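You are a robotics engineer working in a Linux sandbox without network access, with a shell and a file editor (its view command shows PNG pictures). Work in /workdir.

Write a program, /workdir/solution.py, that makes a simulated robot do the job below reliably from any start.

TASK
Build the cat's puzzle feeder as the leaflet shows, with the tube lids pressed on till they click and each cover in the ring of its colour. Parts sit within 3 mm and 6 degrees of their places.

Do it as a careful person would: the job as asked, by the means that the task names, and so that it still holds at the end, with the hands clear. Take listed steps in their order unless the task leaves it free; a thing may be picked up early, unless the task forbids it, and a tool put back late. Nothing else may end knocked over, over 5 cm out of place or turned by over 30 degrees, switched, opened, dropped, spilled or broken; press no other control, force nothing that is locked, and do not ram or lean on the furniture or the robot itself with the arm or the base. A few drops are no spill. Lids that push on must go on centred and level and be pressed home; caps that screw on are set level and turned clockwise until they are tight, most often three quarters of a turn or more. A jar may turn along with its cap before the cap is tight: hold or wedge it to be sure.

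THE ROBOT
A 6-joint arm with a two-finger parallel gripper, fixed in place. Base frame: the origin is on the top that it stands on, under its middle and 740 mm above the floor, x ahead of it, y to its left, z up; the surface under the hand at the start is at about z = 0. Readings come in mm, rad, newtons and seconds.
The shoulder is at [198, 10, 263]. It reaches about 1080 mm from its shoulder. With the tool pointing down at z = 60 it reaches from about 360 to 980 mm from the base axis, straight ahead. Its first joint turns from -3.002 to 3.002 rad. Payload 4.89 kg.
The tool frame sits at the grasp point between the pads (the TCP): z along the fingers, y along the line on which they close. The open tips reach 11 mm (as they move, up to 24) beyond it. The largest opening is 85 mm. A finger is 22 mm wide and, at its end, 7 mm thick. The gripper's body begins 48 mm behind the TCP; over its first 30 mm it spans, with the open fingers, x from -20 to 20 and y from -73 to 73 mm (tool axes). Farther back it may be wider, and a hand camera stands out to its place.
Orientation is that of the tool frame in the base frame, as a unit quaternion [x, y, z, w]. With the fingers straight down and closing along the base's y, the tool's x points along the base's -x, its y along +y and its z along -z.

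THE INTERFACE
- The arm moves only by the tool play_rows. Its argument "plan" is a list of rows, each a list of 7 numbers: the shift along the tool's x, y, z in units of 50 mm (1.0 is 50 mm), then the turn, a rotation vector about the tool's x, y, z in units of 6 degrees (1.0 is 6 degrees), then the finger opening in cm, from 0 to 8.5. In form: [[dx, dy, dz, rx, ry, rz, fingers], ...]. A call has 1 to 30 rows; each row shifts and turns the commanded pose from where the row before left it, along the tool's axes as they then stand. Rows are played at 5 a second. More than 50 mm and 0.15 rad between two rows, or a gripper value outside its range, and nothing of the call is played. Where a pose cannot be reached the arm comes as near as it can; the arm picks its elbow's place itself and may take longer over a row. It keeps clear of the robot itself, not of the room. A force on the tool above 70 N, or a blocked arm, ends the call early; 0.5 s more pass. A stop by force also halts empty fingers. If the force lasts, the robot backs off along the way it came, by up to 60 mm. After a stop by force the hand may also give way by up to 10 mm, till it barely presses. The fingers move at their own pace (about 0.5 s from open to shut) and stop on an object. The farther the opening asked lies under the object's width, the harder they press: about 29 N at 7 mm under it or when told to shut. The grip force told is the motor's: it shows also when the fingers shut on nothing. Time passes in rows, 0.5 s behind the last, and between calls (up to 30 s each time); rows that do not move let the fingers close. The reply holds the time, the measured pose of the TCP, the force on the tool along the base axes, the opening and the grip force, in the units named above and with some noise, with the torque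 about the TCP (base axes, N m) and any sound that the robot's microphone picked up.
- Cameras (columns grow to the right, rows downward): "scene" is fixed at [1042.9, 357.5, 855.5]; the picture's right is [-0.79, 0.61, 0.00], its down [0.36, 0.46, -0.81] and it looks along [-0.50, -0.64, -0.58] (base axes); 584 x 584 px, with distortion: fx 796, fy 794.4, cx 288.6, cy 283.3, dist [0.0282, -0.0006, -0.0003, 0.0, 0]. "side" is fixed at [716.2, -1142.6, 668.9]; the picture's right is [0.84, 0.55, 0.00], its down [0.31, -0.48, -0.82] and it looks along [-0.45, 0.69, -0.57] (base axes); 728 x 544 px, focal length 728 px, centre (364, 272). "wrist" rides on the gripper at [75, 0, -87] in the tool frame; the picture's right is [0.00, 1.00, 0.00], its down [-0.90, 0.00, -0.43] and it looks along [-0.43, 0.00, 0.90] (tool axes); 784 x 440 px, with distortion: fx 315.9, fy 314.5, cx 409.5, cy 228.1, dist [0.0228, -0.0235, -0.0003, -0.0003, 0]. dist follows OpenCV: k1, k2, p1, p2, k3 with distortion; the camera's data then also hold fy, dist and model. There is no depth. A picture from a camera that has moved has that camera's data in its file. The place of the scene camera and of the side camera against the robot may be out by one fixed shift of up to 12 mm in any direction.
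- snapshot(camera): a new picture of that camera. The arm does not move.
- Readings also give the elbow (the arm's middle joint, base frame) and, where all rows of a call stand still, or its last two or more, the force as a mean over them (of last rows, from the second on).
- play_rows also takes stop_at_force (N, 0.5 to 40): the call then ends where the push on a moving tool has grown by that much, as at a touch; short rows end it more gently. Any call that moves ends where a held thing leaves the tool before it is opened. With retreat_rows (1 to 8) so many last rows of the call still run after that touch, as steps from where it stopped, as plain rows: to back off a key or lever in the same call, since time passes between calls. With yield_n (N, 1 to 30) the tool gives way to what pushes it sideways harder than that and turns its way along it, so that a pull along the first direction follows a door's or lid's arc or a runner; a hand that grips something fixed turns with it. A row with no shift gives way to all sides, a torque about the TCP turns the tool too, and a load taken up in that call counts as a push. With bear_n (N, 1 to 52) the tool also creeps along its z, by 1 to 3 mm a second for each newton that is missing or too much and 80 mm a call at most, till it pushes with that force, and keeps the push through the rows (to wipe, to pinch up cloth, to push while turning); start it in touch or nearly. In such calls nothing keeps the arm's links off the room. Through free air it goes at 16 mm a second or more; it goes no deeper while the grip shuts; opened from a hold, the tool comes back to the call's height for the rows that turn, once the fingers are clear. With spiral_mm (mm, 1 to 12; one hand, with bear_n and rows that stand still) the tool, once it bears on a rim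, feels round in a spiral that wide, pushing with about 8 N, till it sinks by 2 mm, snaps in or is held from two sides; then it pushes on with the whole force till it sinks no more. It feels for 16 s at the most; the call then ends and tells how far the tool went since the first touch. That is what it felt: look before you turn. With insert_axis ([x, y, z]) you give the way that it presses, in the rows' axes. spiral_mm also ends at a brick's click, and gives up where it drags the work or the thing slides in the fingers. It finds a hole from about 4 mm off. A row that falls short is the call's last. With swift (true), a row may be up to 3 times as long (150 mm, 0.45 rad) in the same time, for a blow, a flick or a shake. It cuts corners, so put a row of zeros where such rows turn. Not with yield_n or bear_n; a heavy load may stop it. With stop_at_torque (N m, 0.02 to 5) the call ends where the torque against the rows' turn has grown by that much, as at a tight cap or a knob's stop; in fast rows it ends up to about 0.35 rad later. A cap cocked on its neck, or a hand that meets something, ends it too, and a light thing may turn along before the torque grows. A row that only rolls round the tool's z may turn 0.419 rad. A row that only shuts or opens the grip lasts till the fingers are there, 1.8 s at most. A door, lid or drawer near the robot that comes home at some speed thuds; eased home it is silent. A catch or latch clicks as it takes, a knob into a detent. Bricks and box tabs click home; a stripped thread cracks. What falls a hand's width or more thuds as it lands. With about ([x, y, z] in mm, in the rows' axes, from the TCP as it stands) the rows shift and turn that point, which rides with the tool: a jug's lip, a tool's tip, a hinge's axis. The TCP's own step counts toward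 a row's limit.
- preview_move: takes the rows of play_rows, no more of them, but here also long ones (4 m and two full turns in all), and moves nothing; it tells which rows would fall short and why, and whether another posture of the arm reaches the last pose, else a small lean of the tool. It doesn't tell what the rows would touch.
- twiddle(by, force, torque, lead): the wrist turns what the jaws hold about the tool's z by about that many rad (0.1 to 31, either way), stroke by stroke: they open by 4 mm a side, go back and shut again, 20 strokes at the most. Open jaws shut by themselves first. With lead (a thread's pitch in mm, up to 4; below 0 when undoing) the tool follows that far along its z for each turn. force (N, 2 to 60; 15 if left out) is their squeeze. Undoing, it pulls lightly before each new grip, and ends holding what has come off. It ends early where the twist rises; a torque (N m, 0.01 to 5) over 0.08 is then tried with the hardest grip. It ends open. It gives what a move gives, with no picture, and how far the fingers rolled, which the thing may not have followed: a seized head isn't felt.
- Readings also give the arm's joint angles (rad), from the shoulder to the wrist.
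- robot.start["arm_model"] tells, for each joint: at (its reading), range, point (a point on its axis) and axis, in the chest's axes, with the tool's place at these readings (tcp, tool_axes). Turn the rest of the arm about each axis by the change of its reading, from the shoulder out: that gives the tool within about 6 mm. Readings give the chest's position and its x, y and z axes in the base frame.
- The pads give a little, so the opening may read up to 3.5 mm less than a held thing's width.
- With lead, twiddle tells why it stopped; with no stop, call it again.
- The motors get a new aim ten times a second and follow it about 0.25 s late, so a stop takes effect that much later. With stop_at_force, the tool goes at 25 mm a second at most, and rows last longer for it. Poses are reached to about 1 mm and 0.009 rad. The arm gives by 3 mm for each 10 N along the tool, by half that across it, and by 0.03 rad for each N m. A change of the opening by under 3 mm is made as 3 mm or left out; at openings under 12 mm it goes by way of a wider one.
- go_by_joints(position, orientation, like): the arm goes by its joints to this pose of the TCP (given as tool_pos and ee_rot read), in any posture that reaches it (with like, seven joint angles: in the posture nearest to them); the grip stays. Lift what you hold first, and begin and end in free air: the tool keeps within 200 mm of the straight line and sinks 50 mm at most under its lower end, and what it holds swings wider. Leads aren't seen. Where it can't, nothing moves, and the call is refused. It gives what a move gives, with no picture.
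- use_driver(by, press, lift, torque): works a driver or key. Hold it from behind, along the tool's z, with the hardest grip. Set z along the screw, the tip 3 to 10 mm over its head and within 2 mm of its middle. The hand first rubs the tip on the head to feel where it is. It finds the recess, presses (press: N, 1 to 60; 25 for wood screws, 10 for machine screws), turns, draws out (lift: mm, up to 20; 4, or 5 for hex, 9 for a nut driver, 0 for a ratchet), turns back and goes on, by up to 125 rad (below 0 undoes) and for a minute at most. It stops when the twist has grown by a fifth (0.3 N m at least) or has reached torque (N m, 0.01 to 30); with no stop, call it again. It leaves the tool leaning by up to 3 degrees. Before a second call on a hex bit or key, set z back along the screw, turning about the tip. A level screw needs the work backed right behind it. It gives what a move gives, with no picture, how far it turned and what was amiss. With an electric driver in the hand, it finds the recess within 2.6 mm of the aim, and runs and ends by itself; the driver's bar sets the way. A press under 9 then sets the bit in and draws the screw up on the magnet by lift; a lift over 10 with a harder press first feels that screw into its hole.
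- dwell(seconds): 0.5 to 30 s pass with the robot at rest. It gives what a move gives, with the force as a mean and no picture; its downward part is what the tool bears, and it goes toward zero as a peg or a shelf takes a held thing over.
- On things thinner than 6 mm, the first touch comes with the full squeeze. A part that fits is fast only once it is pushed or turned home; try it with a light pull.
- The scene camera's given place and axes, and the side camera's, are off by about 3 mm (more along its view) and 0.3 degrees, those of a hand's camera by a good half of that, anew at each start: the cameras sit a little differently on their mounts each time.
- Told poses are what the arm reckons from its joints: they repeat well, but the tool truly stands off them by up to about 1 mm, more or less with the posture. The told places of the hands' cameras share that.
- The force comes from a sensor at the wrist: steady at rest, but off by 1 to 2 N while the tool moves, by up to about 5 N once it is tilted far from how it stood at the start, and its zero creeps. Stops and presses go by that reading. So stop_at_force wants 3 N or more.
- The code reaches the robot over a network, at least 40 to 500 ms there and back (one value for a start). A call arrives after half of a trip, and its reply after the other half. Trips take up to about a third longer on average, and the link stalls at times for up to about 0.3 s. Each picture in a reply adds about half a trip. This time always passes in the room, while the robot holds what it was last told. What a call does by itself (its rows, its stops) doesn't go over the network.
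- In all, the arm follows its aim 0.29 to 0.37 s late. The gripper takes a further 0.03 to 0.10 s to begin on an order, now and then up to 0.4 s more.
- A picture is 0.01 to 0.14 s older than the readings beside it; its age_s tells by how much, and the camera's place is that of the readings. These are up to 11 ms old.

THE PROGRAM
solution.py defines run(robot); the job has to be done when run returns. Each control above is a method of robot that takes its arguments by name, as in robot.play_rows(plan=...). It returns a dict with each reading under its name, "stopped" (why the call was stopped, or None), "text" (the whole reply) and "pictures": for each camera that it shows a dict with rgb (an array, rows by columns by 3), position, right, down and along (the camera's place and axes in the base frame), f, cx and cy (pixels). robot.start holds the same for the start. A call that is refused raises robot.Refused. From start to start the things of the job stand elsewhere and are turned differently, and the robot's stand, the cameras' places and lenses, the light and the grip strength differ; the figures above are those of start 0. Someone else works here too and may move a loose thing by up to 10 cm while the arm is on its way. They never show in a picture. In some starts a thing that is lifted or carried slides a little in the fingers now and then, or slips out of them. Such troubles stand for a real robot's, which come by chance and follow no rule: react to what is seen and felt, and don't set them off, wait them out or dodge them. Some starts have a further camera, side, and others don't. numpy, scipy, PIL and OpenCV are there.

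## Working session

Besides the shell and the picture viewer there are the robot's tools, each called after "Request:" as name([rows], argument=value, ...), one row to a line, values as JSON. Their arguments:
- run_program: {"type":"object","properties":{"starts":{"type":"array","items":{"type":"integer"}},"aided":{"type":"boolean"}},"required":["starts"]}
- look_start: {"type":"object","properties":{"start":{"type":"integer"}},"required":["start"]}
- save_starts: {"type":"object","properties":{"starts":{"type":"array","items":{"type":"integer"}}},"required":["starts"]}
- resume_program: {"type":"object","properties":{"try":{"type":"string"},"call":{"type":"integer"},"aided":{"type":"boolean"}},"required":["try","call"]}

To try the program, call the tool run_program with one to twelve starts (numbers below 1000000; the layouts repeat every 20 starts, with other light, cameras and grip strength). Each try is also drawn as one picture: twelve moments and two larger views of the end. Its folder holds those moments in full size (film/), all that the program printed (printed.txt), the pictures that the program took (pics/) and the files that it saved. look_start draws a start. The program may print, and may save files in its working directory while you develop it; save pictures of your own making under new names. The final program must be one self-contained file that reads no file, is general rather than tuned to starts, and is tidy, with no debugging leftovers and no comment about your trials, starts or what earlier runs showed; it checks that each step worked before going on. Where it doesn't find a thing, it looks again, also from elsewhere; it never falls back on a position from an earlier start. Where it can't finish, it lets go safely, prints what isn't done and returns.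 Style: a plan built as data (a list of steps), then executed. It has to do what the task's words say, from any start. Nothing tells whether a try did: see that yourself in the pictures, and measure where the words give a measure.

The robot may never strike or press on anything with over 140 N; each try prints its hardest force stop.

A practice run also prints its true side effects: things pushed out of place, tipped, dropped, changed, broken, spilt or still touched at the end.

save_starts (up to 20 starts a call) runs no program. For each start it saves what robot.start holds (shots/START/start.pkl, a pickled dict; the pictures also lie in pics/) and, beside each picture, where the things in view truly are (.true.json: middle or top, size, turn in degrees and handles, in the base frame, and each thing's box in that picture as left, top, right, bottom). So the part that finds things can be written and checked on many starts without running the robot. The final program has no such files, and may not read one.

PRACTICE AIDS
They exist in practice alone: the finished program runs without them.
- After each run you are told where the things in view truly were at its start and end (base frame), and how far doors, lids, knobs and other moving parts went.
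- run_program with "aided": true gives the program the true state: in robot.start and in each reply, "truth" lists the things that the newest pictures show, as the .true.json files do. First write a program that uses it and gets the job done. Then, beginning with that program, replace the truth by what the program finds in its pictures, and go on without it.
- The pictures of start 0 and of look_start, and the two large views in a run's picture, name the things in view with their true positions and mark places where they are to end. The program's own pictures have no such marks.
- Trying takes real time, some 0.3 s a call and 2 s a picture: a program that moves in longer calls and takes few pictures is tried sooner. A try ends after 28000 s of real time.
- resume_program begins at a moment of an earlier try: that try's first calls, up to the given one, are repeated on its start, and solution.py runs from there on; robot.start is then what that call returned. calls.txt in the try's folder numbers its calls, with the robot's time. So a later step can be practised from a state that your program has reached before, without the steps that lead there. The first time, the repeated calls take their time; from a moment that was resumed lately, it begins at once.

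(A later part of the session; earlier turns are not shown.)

```bash
cd /workdir; cat src/30_view.py src/40_fit.py src/45_find.py
```

```text
# ---------------------------------------------------------------- pictures

# hue and its span in degrees, least and most saturation, with the table taken as grey
COLOURS = {"orange": (22, 18, 0.38, 2), "wood": (40, 28, 0.2, 2), "red": (0, 14, 0.35, 2),
           "green": (125, 28, 0.2, 2), "blue": (218, 16, 0.4, 2), "teal": (180, 16, 0.27, 2),
           "slate": (212, 22, 0.15, 0.5), "glass": (195, 45, 0.04, 0.5)}


def finger_hulls(opening):
    """Point sets in the tool frame whose hulls cover the gripper as its camera sees it."""
    tip, gap = finger_reach(opening), opening / 2
    profiles = [(11.5, [(gap - 0.3, tip), (gap + 7.5, tip), (gap - 0.3, tip - 38), (gap + 7.5, tip - 38)]),
                (8, [(gap + 6, tip - 6), (gap + 15, tip - 12), (gap + 17, tip - 40), (gap + 6, tip - 40)]),
                (20, [(gap, tip - 41), (gap + 14, tip - 41), (22, -90), (5, -90)]),
                (12, [(gap, tip - 38), (gap + 32, tip - 44), (70 + 0.1 * opening, -80), (20, -90)]),
                (30, [(0, -64), (40, -64), (0, -90), (40, -90)])]
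    return [np.array([(x, side * y, z) for x in (-half, half) for y, z in profile])
            for half, profile in profiles for side in (-1, 1)]


def sample(image, pixels):
    """Values of an image at pixel places (..., 2), interpolated."""
    flat = np.asarray(pixels, np.float32).reshape(-1, 2)
    rows = np.pad(flat, ((0, 1024 - len(flat) % 1024), (0, 0))).reshape(-1, 1024, 2)
    values = cv2.remap(image, rows, None, cv2.INTER_LINEAR)
    return values.reshape(-1, *image.shape[2:])[:len(flat)].reshape(*pixels.shape[:-1], *image.shape[2:])


def camera_pose(picture):
    axes = np.c_[picture["right"], picture["down"], picture["along"]]
    return pose(picture["position"], Rotation.from_matrix(axes).as_matrix())


@dataclass
class Mount:
    """Where the hand camera is told to sit on the tool, and how it truly sits against that."""
    told: np.ndarray
    error: np.ndarray = field(default_factory=pose)
    balance: np.ndarray = field(default_factory=lambda: np.ones(3, np.float32))


class View:
    """A picture of the hand camera, freed of its lens's distortion."""

    def __init__(self, picture, mount, opening, load=()):
        self.mount, self.told = mount, camera_pose(picture)
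        self.lens = np.array([[picture["f"], 0, picture["cx"]],
                              [0, picture.get("fy", picture["f"]), picture["cy"]], [0, 0, 1]])
        raw = np.asarray(picture["rgb"])[..., :3].astype(np.float32)
        source, _ = cv2.initUndistortRectifyMap(self.lens, np.array(picture.get("dist", np.zeros(5))),
                                                None, self.lens, raw.shape[1::-1], cv2.CV_32FC2)
        self.rgb = cv2.GaussianBlur(cv2.remap(raw, source, None, cv2.INTER_CUBIC), (0, 0), 0.7)
        self.clear = np.all((source > 4) & (source < np.array(raw.shape[1::-1]) - 5), -1).astype(np.float32)
        for hull in [*finger_hulls(opening), *load]:
            outline = cv2.convexHull(np.round(self.project(transform(self.tool, hull))).astype(np.int32))
            cv2.fillConvexPoly(self.clear, outline, 0)
        self.fields = {}

    @property
    def camera(self):
        return self.told @ self.mount.error

    @property
    def tool(self):
        return self.told @ inverse(self.mount.told)

    def project(self, points):
        """Pixel places of points; those beside or behind the camera land far outside."""
        local = transform(inverse(self.camera), points) @ self.lens.T
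        return np.clip(local[..., :2] / np.maximum(local[..., 2:], 1.0), -9000, 9000)

    def shows(self, points):
        return sample(self.clear, self.project(points)) > 0.99

    @cached_property
    def gradients(self):
        return [cv2.Sobel(self.rgb, cv2.CV_32F, dx, 1 - dx, scale=1 / 8) for dx in (1, 0)]

    @cached_property
    def grain(self):
        """The gradient that noise alone makes."""
        gx, gy = self.gradients
        return max(float(np.median(np.sqrt(np.sum(gx * gx + gy * gy, -1))[self.clear > 0])), 0.8)

    def forget(self):
        """Keeps only the newest of the derived pictures."""
        self.fields = dict(list(self.fields.items())[-3:])

    def edges(self, blur):
        """The direction of edges as a doubled angle, of length 1 on a plain edge; then the mask."""
        if blur not in self.fields:
            self.forget()
            gx, gy = self.gradients
            xx, yy, xy = np.sum(gx * gx, -1), np.sum(gy * gy, -1), np.sum(gx * gy, -1)
            doubled = np.dstack([yy - xx, -2 * xy]) / (xx + yy + (2.5 * self.grain) ** 2)[..., None]
            self.fields[blur] = np.dstack([cv2.GaussianBlur(doubled, (0, 0), blur), self.clear])
        return self.fields[blur]

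    def colour(self, name):
        """How much each pixel has the named colour, from 0 to 1, or edges nearby; then the mask."""
        if name not in self.fields:
            self.forget()
            if name:
                hue, saturation, value = cv2.split(cv2.cvtColor(self.rgb * self.mount.balance / 255, cv2.COLOR_RGB2HSV))
                middle, span, least, most = COLOURS[name]
                off = np.abs((hue - middle + 180) % 360 - 180)
                share = 0.5 + np.minimum.reduce([(span - off) / 6, (saturation / least - 1) * 2,
                                                 (most - saturation) / 0.1, (value - 0.1) / 0.05])
            else:
                plain = np.linalg.norm(self.edges(1.0)[..., :2], axis=-1) > 0.3
                share = cv2.dilate(plain.astype(np.float32), np.ones((17, 17)))
            self.fields[name] = np.dstack([np.clip(share, 0, 1), self.clear])
        return self.fields[name]


# ---------------------------------------------------------------- fitting shapes to pictures

def drawn(view, poses, points, along):
    """Pixel places and stretches in a view of edge samples (n, m, 3) of a shape at n poses."""
    matrix = (view.lens @ (inverse(view.camera) @ poses)[:, :3]).astype(np.float32)
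    place = transform(matrix, points)
    ahead = along @ np.swapaxes(matrix[:, :, :3], 1, 2)
    depth = np.maximum(place[..., 2:], 1.0)
    pixels = place[..., :2] / depth
    return pixels, (ahead[..., :2] - pixels * ahead[..., 2:]) / depth


def eyes_of(view, poses):
    return np.einsum("nji,nj->ni", poses[:, :3, :3], view.camera[:3, 3] - poses[:, :3, 3])


def edge_match(shape, poses, view, blur):
    """For each pose and edge sample: how well the view has that edge, and its share of the
    whole outline, which is zero where the view does not show its place."""
    points, along, seen = shape.outline(eyes_of(view, poses))
    pixels, stretches = drawn(view, poses, points, along)
    found = sample(view.edges(blur), pixels)
    dx, dy = stretches[..., 0], stretches[..., 1]
    square = dx * dx + dy * dy + 1e-6
    match = (found[..., 0] * (dx * dx - dy * dy) + found[..., 1] * 2 * dx * dy) / square
    lengths = np.sqrt(square) * seen
    return match, lengths / np.maximum(lengths.sum(1, keepdims=True), 1e-3) * (found[..., 2] > 0.99)


def unhidden(shape, place, view, others):
    """Which edge samples of a shape no other solid hides."""
    points = transform(place, shape.outline(eyes_of(view, place[None]))[0][0])
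    eye, middle = view.camera[:3, 3], points.mean(0)
    size = np.linalg.norm(points - middle, axis=1).max()
    free = np.ones(len(points), bool)
    for solid in others:
        if solid.distance(np.linspace(middle, eye, 24)).min() < size + 10:
            free &= ~solid.hides(points, eye)
    return free


def edge_offsets(view, pixels, normals, reach):
    """How far along each normal the likeliest edge lies, in pixels, and how plain it is."""
    steps = np.arange(-np.ceil(reach) - 1, np.ceil(reach) + 1.1, 0.5)
    places = pixels[:, None] + steps[:, None] * normals[:, None]
    gx, gy = (sample(gradient, places) for gradient in view.gradients)
    nx, ny = normals[:, 0, None, None], normals[:, 1, None, None]
    across, along = np.sum((gx * nx + gy * ny) ** 2, -1), np.sum((gy * nx - gx * ny) ** 2, -1)
    strength = np.sqrt(across)
    plain = np.maximum(across - 3 * along, 0) / (across + (3 * view.grain) ** 2)
    peak = (strength[:, 1:-1] >= strength[:, :-2]) & (strength[:, 1:-1] > strength[:, 2:])
    peak &= sample(view.clear, places)[:, 1:-1] > 0.99
    best = 1 + np.argmax(peak * plain[:, 1:-1] * np.exp(-(steps[1:-1] / reach) ** 2), 1)
    rows = np.arange(len(pixels))
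    before, at, after = (strength[rows, np.clip(best + i, 0, len(steps) - 1)] for i in (-2, 0, 2))
    finer = np.clip(0.5 * (after - before) / np.maximum(2 * at - before - after, 1e-3), -0.5, 0.5)
    return steps[best] + finer, plain[rows, best] * peak[rows, best - 1]


def edge_equations(shape, place, pivot, view, free, reach):
    """Offsets of the edges, their weights, and how they change as the pivot or the camera moves."""
    points, along, seen = shape.outline(eyes_of(view, place[None]))
    pixels, stretches = drawn(view, place[None], points, along)
    used = seen[0] & free & (sample(view.clear, pixels[0]) > 0.99)
    if not used.any():
        return np.zeros(0), np.zeros(0), np.zeros((0, 12))
    points, pixels, stretches = transform(place, points[0, used]), pixels[0, used], stretches[0, used]
    normals = unit(stretches @ np.array([[0, 1], [-1, 0]]))
    offsets, plain = edge_offsets(view, pixels, normals, reach)
    weights = np.minimum(np.linalg.norm(stretches, axis=1) / 3, 1.5) * plain / (1 + (offsets / (0.35 * reach)) ** 2)
    local = transform(inverse(view.camera), points)
    pull = np.c_[normals, -np.sum(normals * pixels, 1)] @ view.lens / local[:, 2:]
    own = pull @ view.camera[:3, :3].T @ pivot[:3, :3]
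    return offsets, weights, np.c_[own, np.cross(transform(inverse(pivot), points), own),
                                   -pull, -np.cross(local, pull)]


def fit(shape, start, views, freedom, others, reaches, pivot=None, mount=None):
    """The pose near start at which a shape's edges lie on those of the views.

    freedom tells how far it may move: mm along the pivot's axes, then degrees about them. The
    pivot is an upright frame at its middle unless given. Edges are sought as many pixels
    away as each of the reaches. With a mount, the camera's seat on the hand is fitted too.
    """
    first = pivot = pose(transform(start, shape.middle[None])[0]) if pivot is None else pivot
    riding = inverse(pivot) @ start
    count = 12 if mount else 6
    stiffness = np.r_[freedom[:3], np.radians(freedom[3:]), 1.5, 1.5, 3.0, [0.004] * 3][:count] ** -2
    free = [unhidden(shape, start, view, others) for view in views]
    for reach in reaches:
        offsets, weights, slopes = (np.concatenate(column) for column in zip(
            *[edge_equations(shape, pivot @ riding, pivot, view, mask, reach) for view, mask in zip(views, free)]))
        weighted = slopes[:, :count].T * weights / (0.8 * reach) ** 2
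        gone = np.r_[difference(first, pivot), difference(pose(), mount.error) if mount else []]
        step = np.linalg.solve(weighted @ slopes[:, :count] + np.diag(stiffness),
                               weighted @ offsets - gone * stiffness)
        pivot = pivot @ twist(step[:6])
        if mount:
            mount.error = mount.error @ twist(step[6:])
    return pivot @ riding


def support(shape, place, view, others=(), blur=0.6):
    """The share of a shape's edges that a view bears out, and the share that it could show."""
    match, share = edge_match(shape, place[None], view, blur)
    share = share[0] * unhidden(shape, place, view, others)
    return float(match[0] @ share / max(share.sum(), 1e-3)), float(share.sum())


# ---------------------------------------------------------------- finding things

TABLE = (-60.0, 680.0), (-1120.0, 200.0)        # where things may lie, in x and y
LEVEL, LOOSE = (4, 4, 2, 0.05, 0.05, 8), (6, 6, 6, 10, 10, 10)       # freedoms for fit()


def grid(region, step):
    return np.stack(np.meshgrid(*(np.arange(*limits, step) for limits in region), [0.0]), -1).reshape(-1, 3)


def balance(views):
    """Gains for red, green and blue that make the table grey."""
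    points = grid(((200, 620), (-1000, 100)), 20)
    colours = np.vstack([sample(view.rgb, view.project(points))[view.shows(points)] for view in views])
    colours = colours[(colours.max(1) < 245) & (colours.min(1) > 60)]
    return np.median(colours.mean(1, keepdims=True) / colours, 0)


def footings(cells, known, radius):
    """Pairs of a height and the cells at which a thing of some radius may rest that high."""
    bare = np.ones(len(cells), bool)
    for thing in known:
        for height in {BOARD: (POCKET_FLOOR, BOARD_TOP), BASE: (BASE_TOP,)}.get(thing.shape, ()):
            inside = np.abs(transform(inverse(thing.pose), cells)[:, :2]) - thing.shape.solids[0].half[:2]
            bare &= inside.max(1) > -radius
            yield height, cells[inside.max(1) < 8]
    yield 0.0, cells[bare]


def tint(colour, points, views):
    """The share of the views in which points (n, m, 3) have a colour."""
    total, count = np.zeros(len(points)), np.zeros(len(points))
    for view in views:
        found = sample(view.colour(colour), view.project(points))
        shown = found[..., 1] > 0.99
        total += np.sum(found[..., 0] * shown, 1)
        count += shown.sum(1)
    return total / np.maximum(count, min(len(views), 2) * points.shape[1])


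def likeness(shape, poses, views, blur):
    """How well a shape's edges match the views at each of many poses."""
    total, count = np.zeros(len(poses)), np.zeros(len(poses))
    middles = transform(poses, shape.middle[None])[:, 0]
    for view in views:
        inside = np.flatnonzero(np.all(np.abs(view.project(middles) - view.lens[:2, 2])
                                       < 1.2 * view.lens[:2, 2], 1))
        for batch in np.array_split(inside, len(inside) // 1500 + 1):
            if len(batch):
                match, share = edge_match(shape, poses[batch], view, blur)
                total[batch] += np.sum(match * share, 1)
                count[batch] += share.sum(1)
    return total / (count + 0.5)


def score(shape, place, views, others):
    """How sure it is that a shape stands at a pose: 0.5 or more where it does."""
    matches, shares = np.array([support(shape, place, view, others) for view in views]).T
    coloured = tint(shape.colour, transform(place[None], np.array(shape.spots)), views)[0]
    return float(matches @ shares / (shares.sum() + 0.15) * min(0.4 + coloured, 1))


def scan(shape, rest, views, known, region, keep):
    """The likeliest poses, well apart, of a shape that rests in one way somewhere in a region."""
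    lying = shift(*-transform(rest, shape.middle[None])[0]) @ rest
    body = transform(lying, shape.hull)
    radius = np.linalg.norm(body[:, :2], axis=1).max()
    step = float(np.clip(round(radius / 12), 3, 12))
    level = abs(rest[2, 2]) > 0.999
    yaws = [0] if shape.round and level else np.arange(0, shape.period if level else 360,
                                                       np.degrees(1.5 * step / radius))
    turned = np.array([turn(Z, yaw) @ lying for yaw in yaws], np.float32)
    rough, found, scores = shape.thinned(24), [np.zeros((0, 4, 4))], [[]]
    for height, cells in footings(grid(region, step), known if shape.pinches else [], radius):
        middles = cells + (height - body[:, 2].min()) * Z
        around = middles[:, None] + 9 * np.array([X, Y, -X, -Y])
        middles = middles[tint(shape.colour, around, views) > 0.3]
        for first in range(0, len(middles), 1000):
            poses = np.repeat(turned[None], len(middles[first:first + 1000]), 0)
            poses[:, :, :3, 3] += middles[first:first + 1000, None]
            poses = poses.reshape(-1, 4, 4)
            poses = poses[tint(shape.colour, transform(poses, np.array(shape.spots)), views) > 0.5]
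            found.append(poses)
            scores.append(likeness(rough, poses, views, step / 2))
    poses = np.concatenate(found)[np.argsort(-np.concatenate(scores))[:4000]]
    poses = poses[np.argsort(-likeness(shape.thinned(90), poses, views, step / 2))]
    finer = np.linspace(-1, 1, 7) * step
    nudges = np.array([shift(x, y) @ turn(Z, np.degrees(spin / radius))
                       for x in finer for y in finer for spin in (finer if len(yaws) > 1 else [0])])
    best = []
    while len(poses) and len(best) < keep:
        middles = transform(poses, shape.middle[None])[:, 0]
        rough = pose(poses[0, :3, 3] - middles[0], Rotation.from_matrix(poses[0, :3, :3]).as_matrix())
        near = nudges @ rough
        near[:, :3, 3] += middles[0]
        best.append(near[np.argmax(likeness(shape.thinned(120), near, views, max(step / 5, 1.0)))])
        poses = poses[np.linalg.norm((middles - middles[0])[:, :2], axis=1) > 2 * step + 8]
    return best


def locate(shape, guess, views, others, freedom=LOOSE, pivot=None):
    """The thing of this shape that lies near a guess, with its score."""
    pivot = pose(Thing(shape, guess).middle) if pivot is None else pivot
    steps = np.linspace(-1.3, 1.3, 9)
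    shifts = np.array([pivot @ shift(x * freedom[0], y * freedom[1]) @ inverse(pivot) for x in steps for y in steps])
    likeliest = shifts[np.argmax(likeness(shape.thinned(90), shifts @ guess, views, 2.0))] @ guess
    starts, reaches = [guess, likeliest], (6, 4.5, 3.5, 2.5, 2, 1.5, 1.5)
    if shape.round and shape.period:
        guess = fit(shape, likeliest, views, freedom, others, reaches[:3], pivot)
        if freedom[5] > 5:
            spun = np.array([guess @ turn(Z, angle) for angle in range(-90, 90, 5)])
            guess = spun[np.argmax(likeness(shape, spun, views, 1.0))]
        starts = [guess @ shift(*offset) for offset in 1.5 * np.array([0 * X, X, Y, Z, -X, -Y, -Z])]
        reaches = reaches[2:]
    places = [fit(shape, start, views, freedom, others, reaches, pivot) for start in starts]
    scores = [score(shape, place, views, others) for place in places]
    return Thing(shape, places[int(np.argmax(scores))], max(scores))


def levelled(place):
    return pose(place[:3, 3]) @ turn(Z, heading(place))


def locate_resting(shape, guess, views, others):
    """Like locate, but takes a thing as upright, or as lying this way round, unless it plainly is not."""
    found = locate(shape, guess, views, others)
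    if tilt(found.pose) < 9:
        middle = shift(*shape.middle)
        rival = locate(shape, levelled(found.pose @ middle) @ inverse(middle), views, others, LEVEL)
        return rival if rival.score > found.score - 0.04 else found
    if tilt(found.pose) > 60 and shape.period:
        rival = locate(shape, found.pose @ shift(z=2 * shape.middle[2]) @ turn(X, 180), views, others)
        return rival if rival.score > found.score else found
    return found


def overlaps(thing, others):
    """Whether a thing's core lies inside another solid, or far under the table."""
    body = thing.solids[0].hull()
    core = np.vstack([body.mean(0) + size * (body - body.mean(0)) for size in (0.15, 0.3, 0.45, 0.6)])
    inside = np.any([core[:, 2] < -2] + [solid.distance(core) < 0 for solid in others], 0)
    return inside.mean() > 0.25


def nearest_views(views, point, count):
    """The views that show a point best."""
    return sorted(views, key=lambda view: np.linalg.norm(view.camera[:3, 3] - point)
                  + 1000 * (not view.shows(point[None])[0]))[:count]


def find(shape, count, views, known, region=TABLE):
    """Up to count things of a shape that the views show and that are not yet known."""
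    found = []
    for rest in [pose(), *shape.rests]:
        others = solids_of(known) + STAND
        for guess in scan(shape, rest, views, known, region, 2 * count + 2):
            if not overlaps(Thing(shape, guess), others):
                near = nearest_views(views, Thing(shape, guess).middle, 6)
                found.append(locate(shape, guess, near, others, LOOSE if shape.pinches else LEVEL))
        kept = []
        for thing in sorted(found, key=lambda thing: -thing.score):
            if thing.score > 0.6 * shape.sure and not overlaps(thing, others + solids_of(kept)):
                kept.append(thing)
        found = kept[:count]
        if len(found) == count and found[-1].score > shape.sure:
            break
    return found


def find_cloth(views):
    """The heap of cloth, as a stack of slabs within which all views show cloth."""
    cells, solids = grid(TABLE, 10), []
    for low in (5, 40, 75, 110):
        cloth = tint("teal", (cells + low * Z)[:, None], views) > 0.55
        _, patches = cv2.connectedComponents(cloth.astype(np.uint8).reshape(len(set(cells[:, 1])), -1))
        sizes = np.bincount(patches.ravel())[1:]
        if sizes.max(initial=0) < 12:
            break
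        heap = cells[patches.ravel() == np.argmax(sizes) + 1, :2]
        (x, y), (length, width), yaw = cv2.minAreaRect(heap.astype(np.float32))
        slab = box((-length / 2, length / 2), (-width / 2, width / 2), (0, low + 30), 0.35 * min(length, width))
        solids.append(slab.moved(shift(x, y) @ turn(Z, yaw)))
    return [Thing(Shape("cloth", solids, np.zeros(0)), pose())] if solids else []
```

```bash
cd /workdir; cat src/50_kin.py src/60_arm.py
```

```text
# ---------------------------------------------------------------- the arm as a model

class Kinematics:
    """The six joints in the posture that the arm works in: elbow up, wrist ahead."""

    def __init__(self, start):
        model = start["arm_model"]
        used = [i for i, (low, high) in enumerate(model["range"]) if high > low]
        chest = np.array(start["chest position"])
        points = np.array(model["point"])[used] + chest
        axes = np.array(model["axis"])[used]
        tcp = np.array(model["tcp"]) + chest
        side = axes[1]
        self.origin = points[0]
        self.offsets = (points[1:5] - self.origin) @ side
        self.upper = np.linalg.norm(np.cross(points[2] - points[1], side))
        self.fore = np.linalg.norm(np.cross(points[3] - points[2], side))
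        self.wrist = abs((tcp - points[4]) @ axes[4])
        self.tool = abs((tcp - points[4]) @ axes[5])
        self.limits = np.array(model["range"])[used]
        self.limits[2, 0] = 0.12
        self.limits[4] = 0.3, np.pi - 0.3

    def joints(self, tools, margin=0.08):
        """Joint angles for tool poses (n, 4, 4), with nan where there are none."""
        x, z = tools[:, :3, 0], tools[:, :3, 2]
        centre = tools[:, :3, 3] - self.tool * z - self.origin
        with np.errstate(invalid="ignore"):
            q1 = np.arctan2(centre[:, 1], centre[:, 0])
            q1 -= np.arcsin(self.offsets[3] / np.hypot(centre[:, 0], centre[:, 1]))
            ahead = np.c_[np.cos(q1), np.sin(q1), 0 * q1]
            side = np.cross(Z, ahead)
            link = unit(np.cross(z, side))
            wrist = centre - self.wrist * link
            out, up = np.sum(wrist * ahead, 1), wrist[:, 2]
            q3 = np.arccos((out ** 2 + up ** 2 - self.upper ** 2 - self.fore ** 2)
                           / (2 * self.upper * self.fore))
            q2 = np.arctan2(out, up)
            q2 -= np.arctan2(self.fore * np.sin(q3), self.upper + self.fore * np.cos(q3))
            q4 = q2 + q3 + np.arctan2(link[:, 2], np.sum(link * ahead, 1))
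            q5 = np.arccos(np.sum(z * side, 1))
            q6 = np.arctan2(np.sum(x * np.cross(link, z), 1), -np.sum(x * link, 1))
            q = np.c_[q1, q2, q3, q4, q5, q6]
            q[~np.all((q >= self.limits[:, 0] + margin) & (q <= self.limits[:, 1] - margin), 1)] = np.nan
        return q

    def chain(self, q):
        """Tool poses and the links, as (from, to, radius), for joint angles (n, 6)."""
        ahead = np.c_[np.cos(q[:, 0]), np.sin(q[:, 0]), np.zeros(len(q))]
        side = np.cross(Z, ahead)

        def toward(angle):
            return np.sin(angle)[:, None] * ahead + np.cos(angle)[:, None] * Z

        elbow = self.origin + self.upper * toward(q[:, 1])
        wrist = elbow + self.fore * toward(q[:, 1] + q[:, 2])
        link = toward(q[:, 1] + q[:, 2] - q[:, 3] + np.pi / 2)
        z = np.cos(q[:, 4:5]) * side + np.sin(q[:, 4:5]) * np.cross(side, link)
        x = -np.cos(q[:, 5:6]) * link + np.sin(q[:, 5:6]) * np.cross(link, z)
        upper, fore, _, outer = (offset * side for offset in self.offsets)
        centre = wrist + outer + self.wrist * link
        tools = np.tile(np.eye(4), (len(q), 1, 1))
        tools[:, :3] = np.stack([x, np.cross(z, x), z, centre + self.tool * z], -1)
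        links = [(self.origin + 0 * side, self.origin + 1.05 * upper, 62),
                 (self.origin + upper, elbow + upper, 54),
                 (elbow + fore, wrist + fore, 42),
                 (elbow + fore, elbow + 1.05 * upper, 60),
                 (wrist - 20 * side, wrist + outer, 43),
                 (wrist + outer - 15 * link, centre + 10 * link, 43),
                 (centre - 20 * z, centre + (self.tool - 115) * z, 43)]
        return tools, links


def finger_reach(opening):
    """How far the finger tips stand beyond the TCP; they swing forward as they shut."""
    return 11 + 0.92 * (np.sqrt(57.15 ** 2 - (opening / 2 - 4.85) ** 2) - 43)


def hand_balls(opening):
    """The gripper and its camera as balls (x, y, z, radius) in the tool frame."""
    tip, gap, outer = finger_reach(opening), opening / 2, 50 + 0.12 * opening
    balls = [(x, gap + 3.6, tip - z, 3.6) for x in (-7.6, 0, 7.6) for z in (3.6, 10, 17, 24, 31)]
    balls += [(x, gap + y, tip, 0) for x in (-11, 11) for y in (0, 7)]
    balls += [(0, gap + 7.5, tip - z, 7.5) for z in (19, 27, 35)]
    balls += [(x, gap + y, tip - z, 11) for x in (-6, 6) for y, z in ((9, 46), (23, 52))]
    balls += [(x, y * outer, z, 15) for x in (-6, 6) for y in (0.6, 1) for z in (-60, -80)]
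    balls += [(75, y, -97, 20) for y in (8, 26)] + [(48, 10, -110, 20)]
    balls += [(x, -y, z, radius) for x, y, z, radius in balls]
    return np.array(balls + [(0, 0, -70, 22), (0, 0, -100, 38)])


def segment_distance(points, start, end):
    """From points (n, m, 3) to n segments."""
    line, offset = (end - start)[:, None], points - start[:, None]
    share = np.clip(np.sum(offset * line, -1) / np.sum(line * line, -1), 0, 1)
    return np.linalg.norm(offset - share[..., None] * line, axis=-1)


STAND = [box((-300, 150), (-212, 212), (70, 100)), cylinder(76, 100, 185).moved(shift(60))]
ARM_MARGIN = 10.0


class Space:
    """Tells how much room the arm, its hand and a load have among a set of solids."""

    def __init__(self, kinematics, solids, opening, load=()):
        self.kinematics, self.solids = kinematics, list(solids) + STAND
        self.balls = np.vstack([hand_balls(opening), *load])

    def room(self, q):
        """The least clearance for each set of joint angles; a large negative where it is nan."""
        valid = ~np.isnan(q[:, 0])
        room = np.full(len(q), -1000.0)
        if not valid.any():
            return room
        tools, links = self.kinematics.chain(q[valid])
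        points, radii = transform(tools, self.balls[:, :3]), self.balls[:, 3]
        gaps = [segment_distance(points, a, b) - radii - radius for a, b, radius in links[:3]]
        for a, b, radius in links[1:]:
            count = int(np.linalg.norm(a[0] - b[0]) / 35) + 2
            points = np.concatenate([points, np.linspace(a, b, count, axis=1)], 1)
            radii = np.r_[radii, np.full(count, radius + ARM_MARGIN)]
        low, high = points.min((0, 1)) - 120, points.max((0, 1)) + 120
        for solid in self.solids:
            reach = np.abs(solid.pose[:3, :3]) @ solid.half
            if np.all((solid.pose[:3, 3] + reach > low) & (solid.pose[:3, 3] - reach < high)):
                gaps.append(solid.distance(points) - radii)
        gaps.append(points[..., 2] - radii)
        room[valid] = np.min([gap.min(1) for gap in gaps], 0)
        return room

    def room_at(self, tools):
        return self.room(self.kinematics.joints(np.asarray(tools)))

    def room_along(self, start, end):
        """The least clearance on the straight line between two tool poses."""
        count = int(distance(start, end) / 8) + 3
        return self.room_at([between(start, end, s) for s in np.linspace(0, 1, count)]).min()

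    def sweep(self, a, b):
        """Joint angles from a to b, so close that no part of the arm skips an obstacle."""
        span = np.abs(b - a) @ [900, 900, 550, 350, 350, 120]
        return np.linspace(a, b, int(span / 14) + 2)

    def way(self, start, goal):
        """Joint angles that lead from one tool pose to another with room to spare, or None."""
        ends = self.kinematics.joints(np.array([start, goal]), margin=-0.01)
        if np.isnan(ends).any():
            return None
        room = self.room(ends)

        def clear(corners, wanted):
            q = np.vstack([self.sweep(a, b) for a, b in zip(corners, corners[1:])])
            tcp = self.kinematics.chain(q)[0][:, :3, 3]
            needed = np.full(len(q), wanted)
            for end, end_room in zip((start, goal), room):
                away = np.linalg.norm(tcp - end[:3, 3], axis=1)
                needed = np.minimum(needed, end_room - 1.5 + 0.1 * away)
            return np.all(self.room(q[::6]) >= needed[::6]) and np.all(self.room(q) >= needed)

        for wanted in (25.0, 10.0):
            for stops in self.detours(start, goal):
                corners = self.kinematics.joints(np.array([start, *stops, goal]), margin=-0.01)
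                if not np.isnan(corners).any() and clear(corners, wanted):
                    return corners
        return None

    def detours(self, start, goal):
        """Lists of poses to pass through: over everything that may stand on the table first."""
        def raised(tool, height):
            lowest = np.min(transform(tool, self.balls[:, :3])[:, 2] - self.balls[:, 3])
            return shift(z=max(height - lowest, 0)) @ tool

        def backed(tool):
            return tool @ shift(z=-90)

        if distance(start, goal) < 130:
            yield []
        for height in (150, 210, 300):
            yield [raised(start, height), raised(goal, height)]
            yield [raised(backed(start), height), raised(backed(goal), height)]
        yield []
        middle = (start[:3, 3] + goal[:3, 3]) / 2
        hubs = [pose((x, y, z)) @ hand(yaw) for z in (280, 380) for x in (430, 560)
                for y in (np.clip(middle[1], -650, -300), -480) for yaw in (-50, -140, 40)]
        for hub in hubs:
            for first in (raised(start, 250), backed(start), raised(start, 130), start):
                for last in (raised(goal, 250), backed(goal), raised(goal, 130), goal):
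                    yield [first, hub, last]


# ---------------------------------------------------------------- moving the arm

class Trouble(Exception):
    """A step did not go as meant."""


@dataclass
class Load:
    """A part in the fingers: its pose in the tool frame and the width at which it is held."""
    thing: Thing
    hold: np.ndarray
    width: float

    @property
    def balls(self):
        balls = self.thing.shape.balls
        return np.c_[transform(self.hold, balls[:, :3]), balls[:, 3]]


class Arm:
    """Moves the tool to poses in the base frame."""

    def __init__(self, robot):
        self.robot, self.reading = robot, robot.start
        self.kinematics = Kinematics(robot.start)
        self.aim = self.tool
        self.opening = min(self.width, 85.0)
        self.load = None
        self.heard = ""
        self.mount = Mount(inverse(self.tool) @ camera_pose(robot.start["pictures"]["wrist"]))

    @property
    def tool(self):
        return pose(self.reading["tool_pos"], Rotation.from_quat(self.reading["ee_rot"]).as_matrix())

    @property
    def width(self):
        return self.reading["grip_width"]

    def rows(self, poses):
        steps = [difference(a, b) for a, b in zip([self.aim, *poses], poses)]
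        return [[*map(float, step[:3] / 50), *map(float, np.degrees(step[3:]) / 6), self.opening / 10]
                for step in steps]

    def play(self, poses, **options):
        """Plays one row for each pose. Returns whether a touch that was asked for ended it."""
        for first in range(0, len(poses), 30):
            batch = poses[first:first + 30]
            self.reading = self.robot.play_rows(plan=self.rows(batch), **options)
            self.heard += str(self.reading.get("heard", ""))
            stopped = self.reading["stopped"] or ""
            touched = "as much as was asked" in stopped
            if touched:
                way = unit(batch[-1][:3, 3] - self.aim[:3, 3])
                self.aim = shift(*way * (way @ (self.tool[:3, 3] - self.aim[:3, 3]))) @ self.aim
            else:
                self.aim = self.tool if stopped else batch[-1]
            if self.load and ("left the tool" in stopped or self.width < self.load.width - 5):
                self.load.thing.pose = self.tool @ self.load.hold
                self.load = None
                raise Trouble("the part slipped out of the fingers")
            if touched:
                return True
            if stopped:
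                raise Trouble(stopped)
        return False

    def line(self, goal, step=25.0, **options):
        change = difference(self.aim, goal)
        count = int(max(np.linalg.norm(change[:3]) / step, np.linalg.norm(change[3:]) / 0.12)) + 1
        return self.play([between(self.aim, goal, (i + 1) / count) for i in range(count)], **options)

    def rise(self, height, step=15.0):
        self.line(shift(z=height) @ self.aim, step)

    def trim(self, goal):
        """Goes to a pose close by and takes up what the joints lag behind."""
        self.line(goal, 10)
        for _ in range(3):
            miss = goal[:3, 3] - self.tool[:3, 3]
            if np.linalg.norm(miss[:2]) < 0.3:
                break
            self.play([shift(*0.8 * miss[:2]) @ self.aim])

    def travel(self, goal, space):
        """Goes to a pose on a way that keeps clear of everything known."""
        corners = space.way(self.aim, goal)
        if corners is None:
            raise Trouble("no clear way")
        poses = []
        for a, b in zip(corners, corners[1:]):
            fine = self.kinematics.chain(np.linspace(a, b, 400 if np.abs(b - a).max() > 1e-4 else 0))[0]
            for index, tool in enumerate(fine):
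                last = poses[-1] if poses else self.aim
                turned = np.arccos(np.clip((np.sum(last[:3, :3] * tool[:3, :3]) - 1) / 2, -1, 1))
                if distance(last, tool) > (26 if self.load else 36) or turned > 0.125 or index == len(fine) - 1:
                    poses.append(tool)
        self.play(poses + [goal])
        if distance(self.tool, goal) > 2.5:
            self.aim = self.tool
            self.line(goal)

    def fingers(self, opening):
        opening = float(np.clip(opening, 0, 85))
        if abs(opening - self.opening) > 0.5:
            self.opening = opening
            self.play([self.aim])

    def picture(self):
        return self.robot.snapshot(camera="wrist")["pictures"]["wrist"]

    def look(self, picture=None):
        """A view in which the gripper and what it holds are masked."""
        hidden = [solid.moved(self.load.hold).hull() for solid in self.load.thing.shape.solids] if self.load else []
        return View(picture or self.picture(), self.mount, self.width, hidden)
```

```bash
cd /workdir; cat src/70_bench.py src/75_grip.py
```

```text
# ---------------------------------------------------------------- knowing the table

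STOCK = {BASE: 1, BOARD: 2, LEAFLET: 1, **dict.fromkeys(COVERS.values(), 1), LID: 3, FORK: 4, TUBE: 3}

# x, y, z, yaw and lean of the hand for views that together cover the table
SURVEY = [(450, 40, 390, -90, -15), (290, 10, 390, -90, -15), (230, -230, 390, -45, -15),
          (600, -350, 390, -180, -15), (260, -520, 390, 0, 0), (500, -600, 390, -180, 0),
          (480, -740, 310, -120, -15), (200, -750, 340, -45, -15), (200, -800, 380, 0, 0)]

# where things may reach up to, as long as the table has not been seen
UNSEEN = [box((-80, 100), (-900, -230), (0, 275)), box((100, 700), (-1150, 220), (0, 150))]


class Bench:
    """What stands on the table, kept up to date from the camera."""

    def __init__(self, arm):
        self.arm, self.things, self.mistakes = arm, [], []
        self.random = np.random.default_rng(0)
        self.surveys = 0

    def all(self, shape):
        return [thing for thing in self.things if thing.shape is shape]

    @property
    def base(self):
        if not self.all(BASE):
            raise Trouble("the base is not in sight")
        return self.all(BASE)[0]

    def solids(self, *without):
        """The solids of all things but these and the one in the hand."""
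        held = [self.arm.load.thing] if self.arm.load else []
        return solids_of(self.things, *without, *held)

    def space(self, opening=None, without=(), load=None):
        """The room for the hand as it is now, or with another opening or load."""
        if opening is None:
            opening, load = self.arm.width, self.arm.load
        unseen = [] if self.all(LEAFLET) else UNSEEN[:1] if self.things else UNSEEN
        return Space(self.arm.kinematics, self.solids(*without) + unseen, opening, [load.balls] if load else [])

    def go(self, goal):
        self.arm.travel(goal, self.space())

    def tour(self, choices):
        """A view from the first pose that can be reached out of each list of poses."""
        views = []
        for poses in choices:
            space = self.space()
            for tool in np.array(poses)[space.room_at(poses) > 12][:3]:
                if space.way(self.arm.aim, tool) is not None:
                    self.arm.travel(tool, space)
                    views.append(self.arm.look())
                    break
        return views

    def around(self, point, ranges):
        """Views of a point from all round, one from each of the ranges."""
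        choices, first = [], heading(self.arm.aim) + 180
        yaws = sorted((first + np.arange(len(ranges)) * 360 / len(ranges) + 190) % 360 - 190)
        for yaw, far in zip(yaws, ranges):
            tools = [hand(yaw + swing, lean) for lean in (0, -15, 15, -30, 30, -45, -60) for swing in (0, 25, -25)]
            cameras = [tool @ self.arm.mount.told for tool in tools]
            choices.append([shift(*(point - camera[:3, 3] - far * camera[:3, 2])) @ tool
                            for tool, camera in zip(tools, cameras)])
        return self.tour(choices)

    def survey(self):
        """Looks over the whole table, each time from other places, and finds what is not known."""
        spread = np.array([35, 35, 15, 20, 5]) * min(self.surveys, 1)
        places = [[np.array(place) + self.random.uniform(-1, 1, 5) * spread for _ in range(4)] + [place]
                  for place in SURVEY]
        views = self.tour([[pose(place[:3]) @ hand(*place[3:]) for place in near] for near in places])
        self.surveys += 1
        if len(views) < 2:
            raise Trouble("the table cannot be overlooked")
        if not self.things:
            self.arm.mount.balance = balance(views)
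            self.things = find_cloth(views)
            for base in find(BASE, 1, views, self.things):
                self.calibrate(base, views)
        self.review(views, TABLE)

    def calibrate(self, base, views):
        """Fits the camera's seat on the hand to views of the base, which lies flat on the table."""
        flat = shift(*base.pose[:2, 3]) @ turn(Z, heading(base.pose))
        base.pose = fit(BASE, flat, views, (8, 8, 0.2, 0.1, 0.1, 4), self.solids(base),
                        (6, 5, 4, 3, 3, 2, 2, 1.5, 1.5, 1.5), mount=self.arm.mount)

    def move(self, thing, place):
        """Notes a thing's new pose; what is built on the base goes with it."""
        if thing.shape is BASE:
            for part in self.things:
                if part.placed:
                    part.pose = place @ inverse(thing.pose) @ part.pose
        thing.pose = place

    def shown(self, thing, views):
        """The views that would show most of a thing from near enough."""
        others = self.solids(thing) + STAND
        return [view for view in nearest_views(views, thing.middle, 6)
                if support(thing.shape, thing.pose, view, others)[1] > (0.5 if thing.shape.pinches else 0.25)]

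    def measure(self, thing, views):
        """Refines a thing's pose from views. Returns whether it is where it was thought to be."""
        others = self.solids(thing) + STAND
        if thing.shape.pinches and len(views) > 1:
            found = locate_resting(thing.shape, thing.pose, views, others)
        else:
            found = locate(thing.shape, thing.pose, views, others, (4, 4, 0.5, 0.05, 0.05, 3))
        there = found.score > 0.75 * thing.shape.sure
        note("measure", thing, found, len(views))
        if there:
            self.move(thing, found.pose)
            thing.score = found.score
        return there

    def confirms(self, thing, view):
        """Whether one view alone does not speak against a thing's pose."""
        match, share = support(thing.shape, thing.pose, view, self.solids(thing) + STAND, blur=1.0)
        note("confirms", match, share)
        return share < 0.3 or match > 0.4 * thing.shape.sure

    def check_neighbours(self, centre, views):
        """Measures the loose parts near a thing anew, and looks for any that is gone."""
        for thing in list(self.things):
            if thing.shape.pinches and not thing.placed and 0 < distance(thing.pose, centre.pose) < 150:
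                shown = self.shown(thing, views)
                if len(shown) > 1 and not self.measure(thing, shown):
                    self.search(thing.middle)
                    raise Trouble(f"a {thing.shape.name} nearby was not where it had been seen")

    def forget(self, thing):
        self.things.remove(thing)
        if not thing.checked and thing.score < 1.2 * thing.shape.sure:
            self.mistakes.append(thing)

    def review(self, views, region):
        """Drops the loose things that are gone from a region and finds the missing ones in it."""
        held = self.arm.load.thing if self.arm.load else None
        old_base = self.all(BASE)
        for thing in list(self.things):
            inside = all(low < at < high for at, (low, high) in zip(thing.middle, region))
            if inside and thing.shape in STOCK and thing is not held and not thing.placed:
                shown = self.shown(thing, views)
                if len(shown) > 1 and not self.measure(thing, shown):
                    self.things.remove(thing)
        for shape, count in STOCK.items():
            missing = count - len(self.all(shape))
            if missing:
                known = [thing for thing in self.things if thing is not held and not (shape is BASE and thing.placed)]
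                known += [thing for thing in self.mistakes if thing.shape is shape]
                found = find(shape, missing, views, known, region)
                found = [thing for thing in found if region is TABLE or thing.score > 0.85 * shape.sure]
                if shape is BASE and found and old_base:
                    self.move(old_base[0], found[0].pose)
                self.things += found
                note("found", shape.name, *found)

    def search(self, point):
        """Looks for missing things near a point, and then all over the table."""
        point = np.array([*point[:2], 20.0])
        region = [(max(at - 170, low), min(at + 170, high)) for at, (low, high) in zip(point, TABLE)]
        self.review(self.around(point, (360, 360, 360)), region)
        if self.missing():
            self.survey()

    def missing(self):
        return [shape for shape, count in STOCK.items()
                if len(self.all(shape)) < count and (shape.pinches or shape is BASE)]

    def ring_colours(self, views):
        """The colour of the ring round each well."""
        rings = np.array([transform(self.base.pose @ shift(*well), circle(31.5, BASE_TOP)[:, 0]) for well in WELLS])
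        shares = {colour: tint(colour, rings, views) for colour in COVERS}
        return max(permutations(COVERS), key=lambda order: sum(shares[colour][i] for i, colour in enumerate(order)))


# ---------------------------------------------------------------- choosing grips

SPARE_OPENING = 12.0        # how much wider than a part the fingers come down
HOVER = 60.0                # how far back the hand waits before it takes a part


@cache
def holds(shape):
    """All ways to hold a shape: its poses in the tool frame, the widths, and what each costs."""
    rows = []
    for choice, (width, yaws, height, depths) in enumerate(shape.pinches):
        for lean in np.arange(-180, 180, 7.5):
            for rank, depth in enumerate(depths):
                for offset in (0, -7.5, 7.5) if lean else (0,):
                    tool = turn(Y, 180 + lean) @ shift(offset, 0, depth - finger_reach(width))
                    cost = 2 * (lean != 0) + 3 * (abs(lean) > shape.slant) + abs(lean) / 30
                    cost += 1.2 * rank + abs(offset) / 10 + 3 * choice
                    rows += [(inverse(shift(z=height) @ turn(Z, yaw) @ tool), width, cost) for yaw in yaws]
    return [np.array(column) for column in zip(*rows)]


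def turns_of(shape):
    """The turns about its own axis that leave a part as good as before."""
    return np.array([turn(Z, angle) for angle in np.arange(0, 360, shape.period or 15)])


def least_room(space, tools, moves):
    """The least clearance of each tool pose over some moves, given as functions of the poses."""
    room = np.full(len(tools), np.inf)
    for move in moves:
        open_ = room > 0
        if open_.any():
            room[open_] = np.minimum(room[open_], space.room_at(move(tools[open_])))
    return room


def upward(*heights):
    return [lambda tools, height=height: shift(z=height) @ tools for height in heights]


def backward(*lengths):
    return [lambda tools, length=length: tools @ shift(z=-length) for length in lengths]


def roll_cost(arm, tools):
    """A small cost for turning the wrist far."""
    q = arm.kinematics.joints(np.concatenate([arm.aim[None], tools]))
    return np.nan_to_num(np.abs(q[1:, 5] - q[0, 5]) / 4, nan=1.0)


def seating(bench, load, seat, carrier=None):
    """The pose, among those as good as the seat, in which the hand sets a part in best; or None."""
    if load.hold[2, 2] > -np.cos(np.radians(load.thing.shape.slant)):
        return None
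    seats = seat @ turns_of(load.thing.shape)
    tools = seats @ inverse(load.hold)
    space = bench.space(load.width + SPARE_OPENING, without=[load.thing])
    room = least_room(space, tools, upward(0, 20, 50, 90))
    cost = roll_cost(bench.arm, tools) - np.minimum(room, 8) / 2
    if carrier:
        cost += 12 * np.abs(tools[:, :3, 1] @ seat[:3, 0])
    cost[room < 2] = np.inf
    return seats[np.argmin(cost)] if np.isfinite(cost).any() else None


def staging(bench, load, near):
    """A pose on the bare table in which the hand can leave a part to stand upright; or None."""
    shape = load.thing.shape
    cells = grid(((200, 581), (-860, -99)), 20)
    clearance = np.min([solid.distance(cells + z * Z) for z in (5, 80) for solid in bench.solids(load.thing) + STAND], 0)
    radius = np.linalg.norm(cells - bench.arm.kinematics.origin * [1, 1, 0], axis=1)
    cost = np.linalg.norm(cells - near, axis=1) / 8 - np.minimum(clearance, 110)
    cost[(clearance < 55) | (radius < 400) | (radius > 850)] = np.inf
    space = bench.space(load.width + SPARE_OPENING, without=[load.thing])
    hinge = load.hold[1, :3]
    for topple in shape.topples:
        stances = np.array([turn(Z, yaw) @ turn(hinge, side * topple) for yaw in ALL_ROUND for side in (1, -1)])
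        stances[:, 2, 3] = -transform(stances, shape.hull)[..., 2].min(1)
        for index in np.argsort(cost)[:120:8]:
            if np.isfinite(cost[index]):
                places = shift(*cells[index]) @ stances
                tools = places @ inverse(load.hold)
                room = least_room(space, tools, upward(0, 40) + backward(25, HOVER))
                if room.max() > 1.5:
                    return places[np.argmax(np.minimum(room, 10) - 100 * (room <= 1.5) - roll_cost(bench.arm, tools))]
    return None


def choose_grip(bench, thing, seat):
    """The best hold on a thing from which it can be seated, or else stood upright; or None."""
    poses, widths, costs = holds(thing.shape)
    tools = thing.pose @ inverse(poses)
    lean = np.degrees(np.arccos(np.clip(-tools[:, 2, 2], -1, 1)))
    costs = costs + lean / 20 + 6 * np.abs(tools[:, 2, 1]) + roll_cost(bench.arm, tools)
    order = np.argsort(costs)
    order = order[(lean[order] < 85) & ~np.isnan(bench.arm.kinematics.joints(tools[order])[:, 0])]
    for first in range(0, len(order), 100):
        batch = order[first:first + 100]
        room, ease = np.zeros((2, len(batch)))
        for width in set(widths[batch]):
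            same = widths[batch] == width
            wide, shut = bench.space(width + SPARE_OPENING), bench.space(width, without=[thing])
            room[same] = least_room(wide, tools[batch[same]], backward(0, 12, 25, 40, HOVER))
            same &= room > 1.5
            if same.any():
                room[same] = least_room(shut, tools[batch[same]], upward(0, 12, 25))
                ease[same] = bench.space(width + SPARE_OPENING, without=[thing]).room_at(shift(z=8) @ tools[batch[same]])
        ranked = np.argsort(costs[batch] - 0.4 * np.minimum(ease, 9))
        for index in batch[ranked[room[ranked] > 1.5]][:8]:
            load = Load(thing, poses[index], widths[index])
            if seating(bench, load, seat) is not None or staging(bench, load, thing.middle) is not None:
                return load
    return None
```

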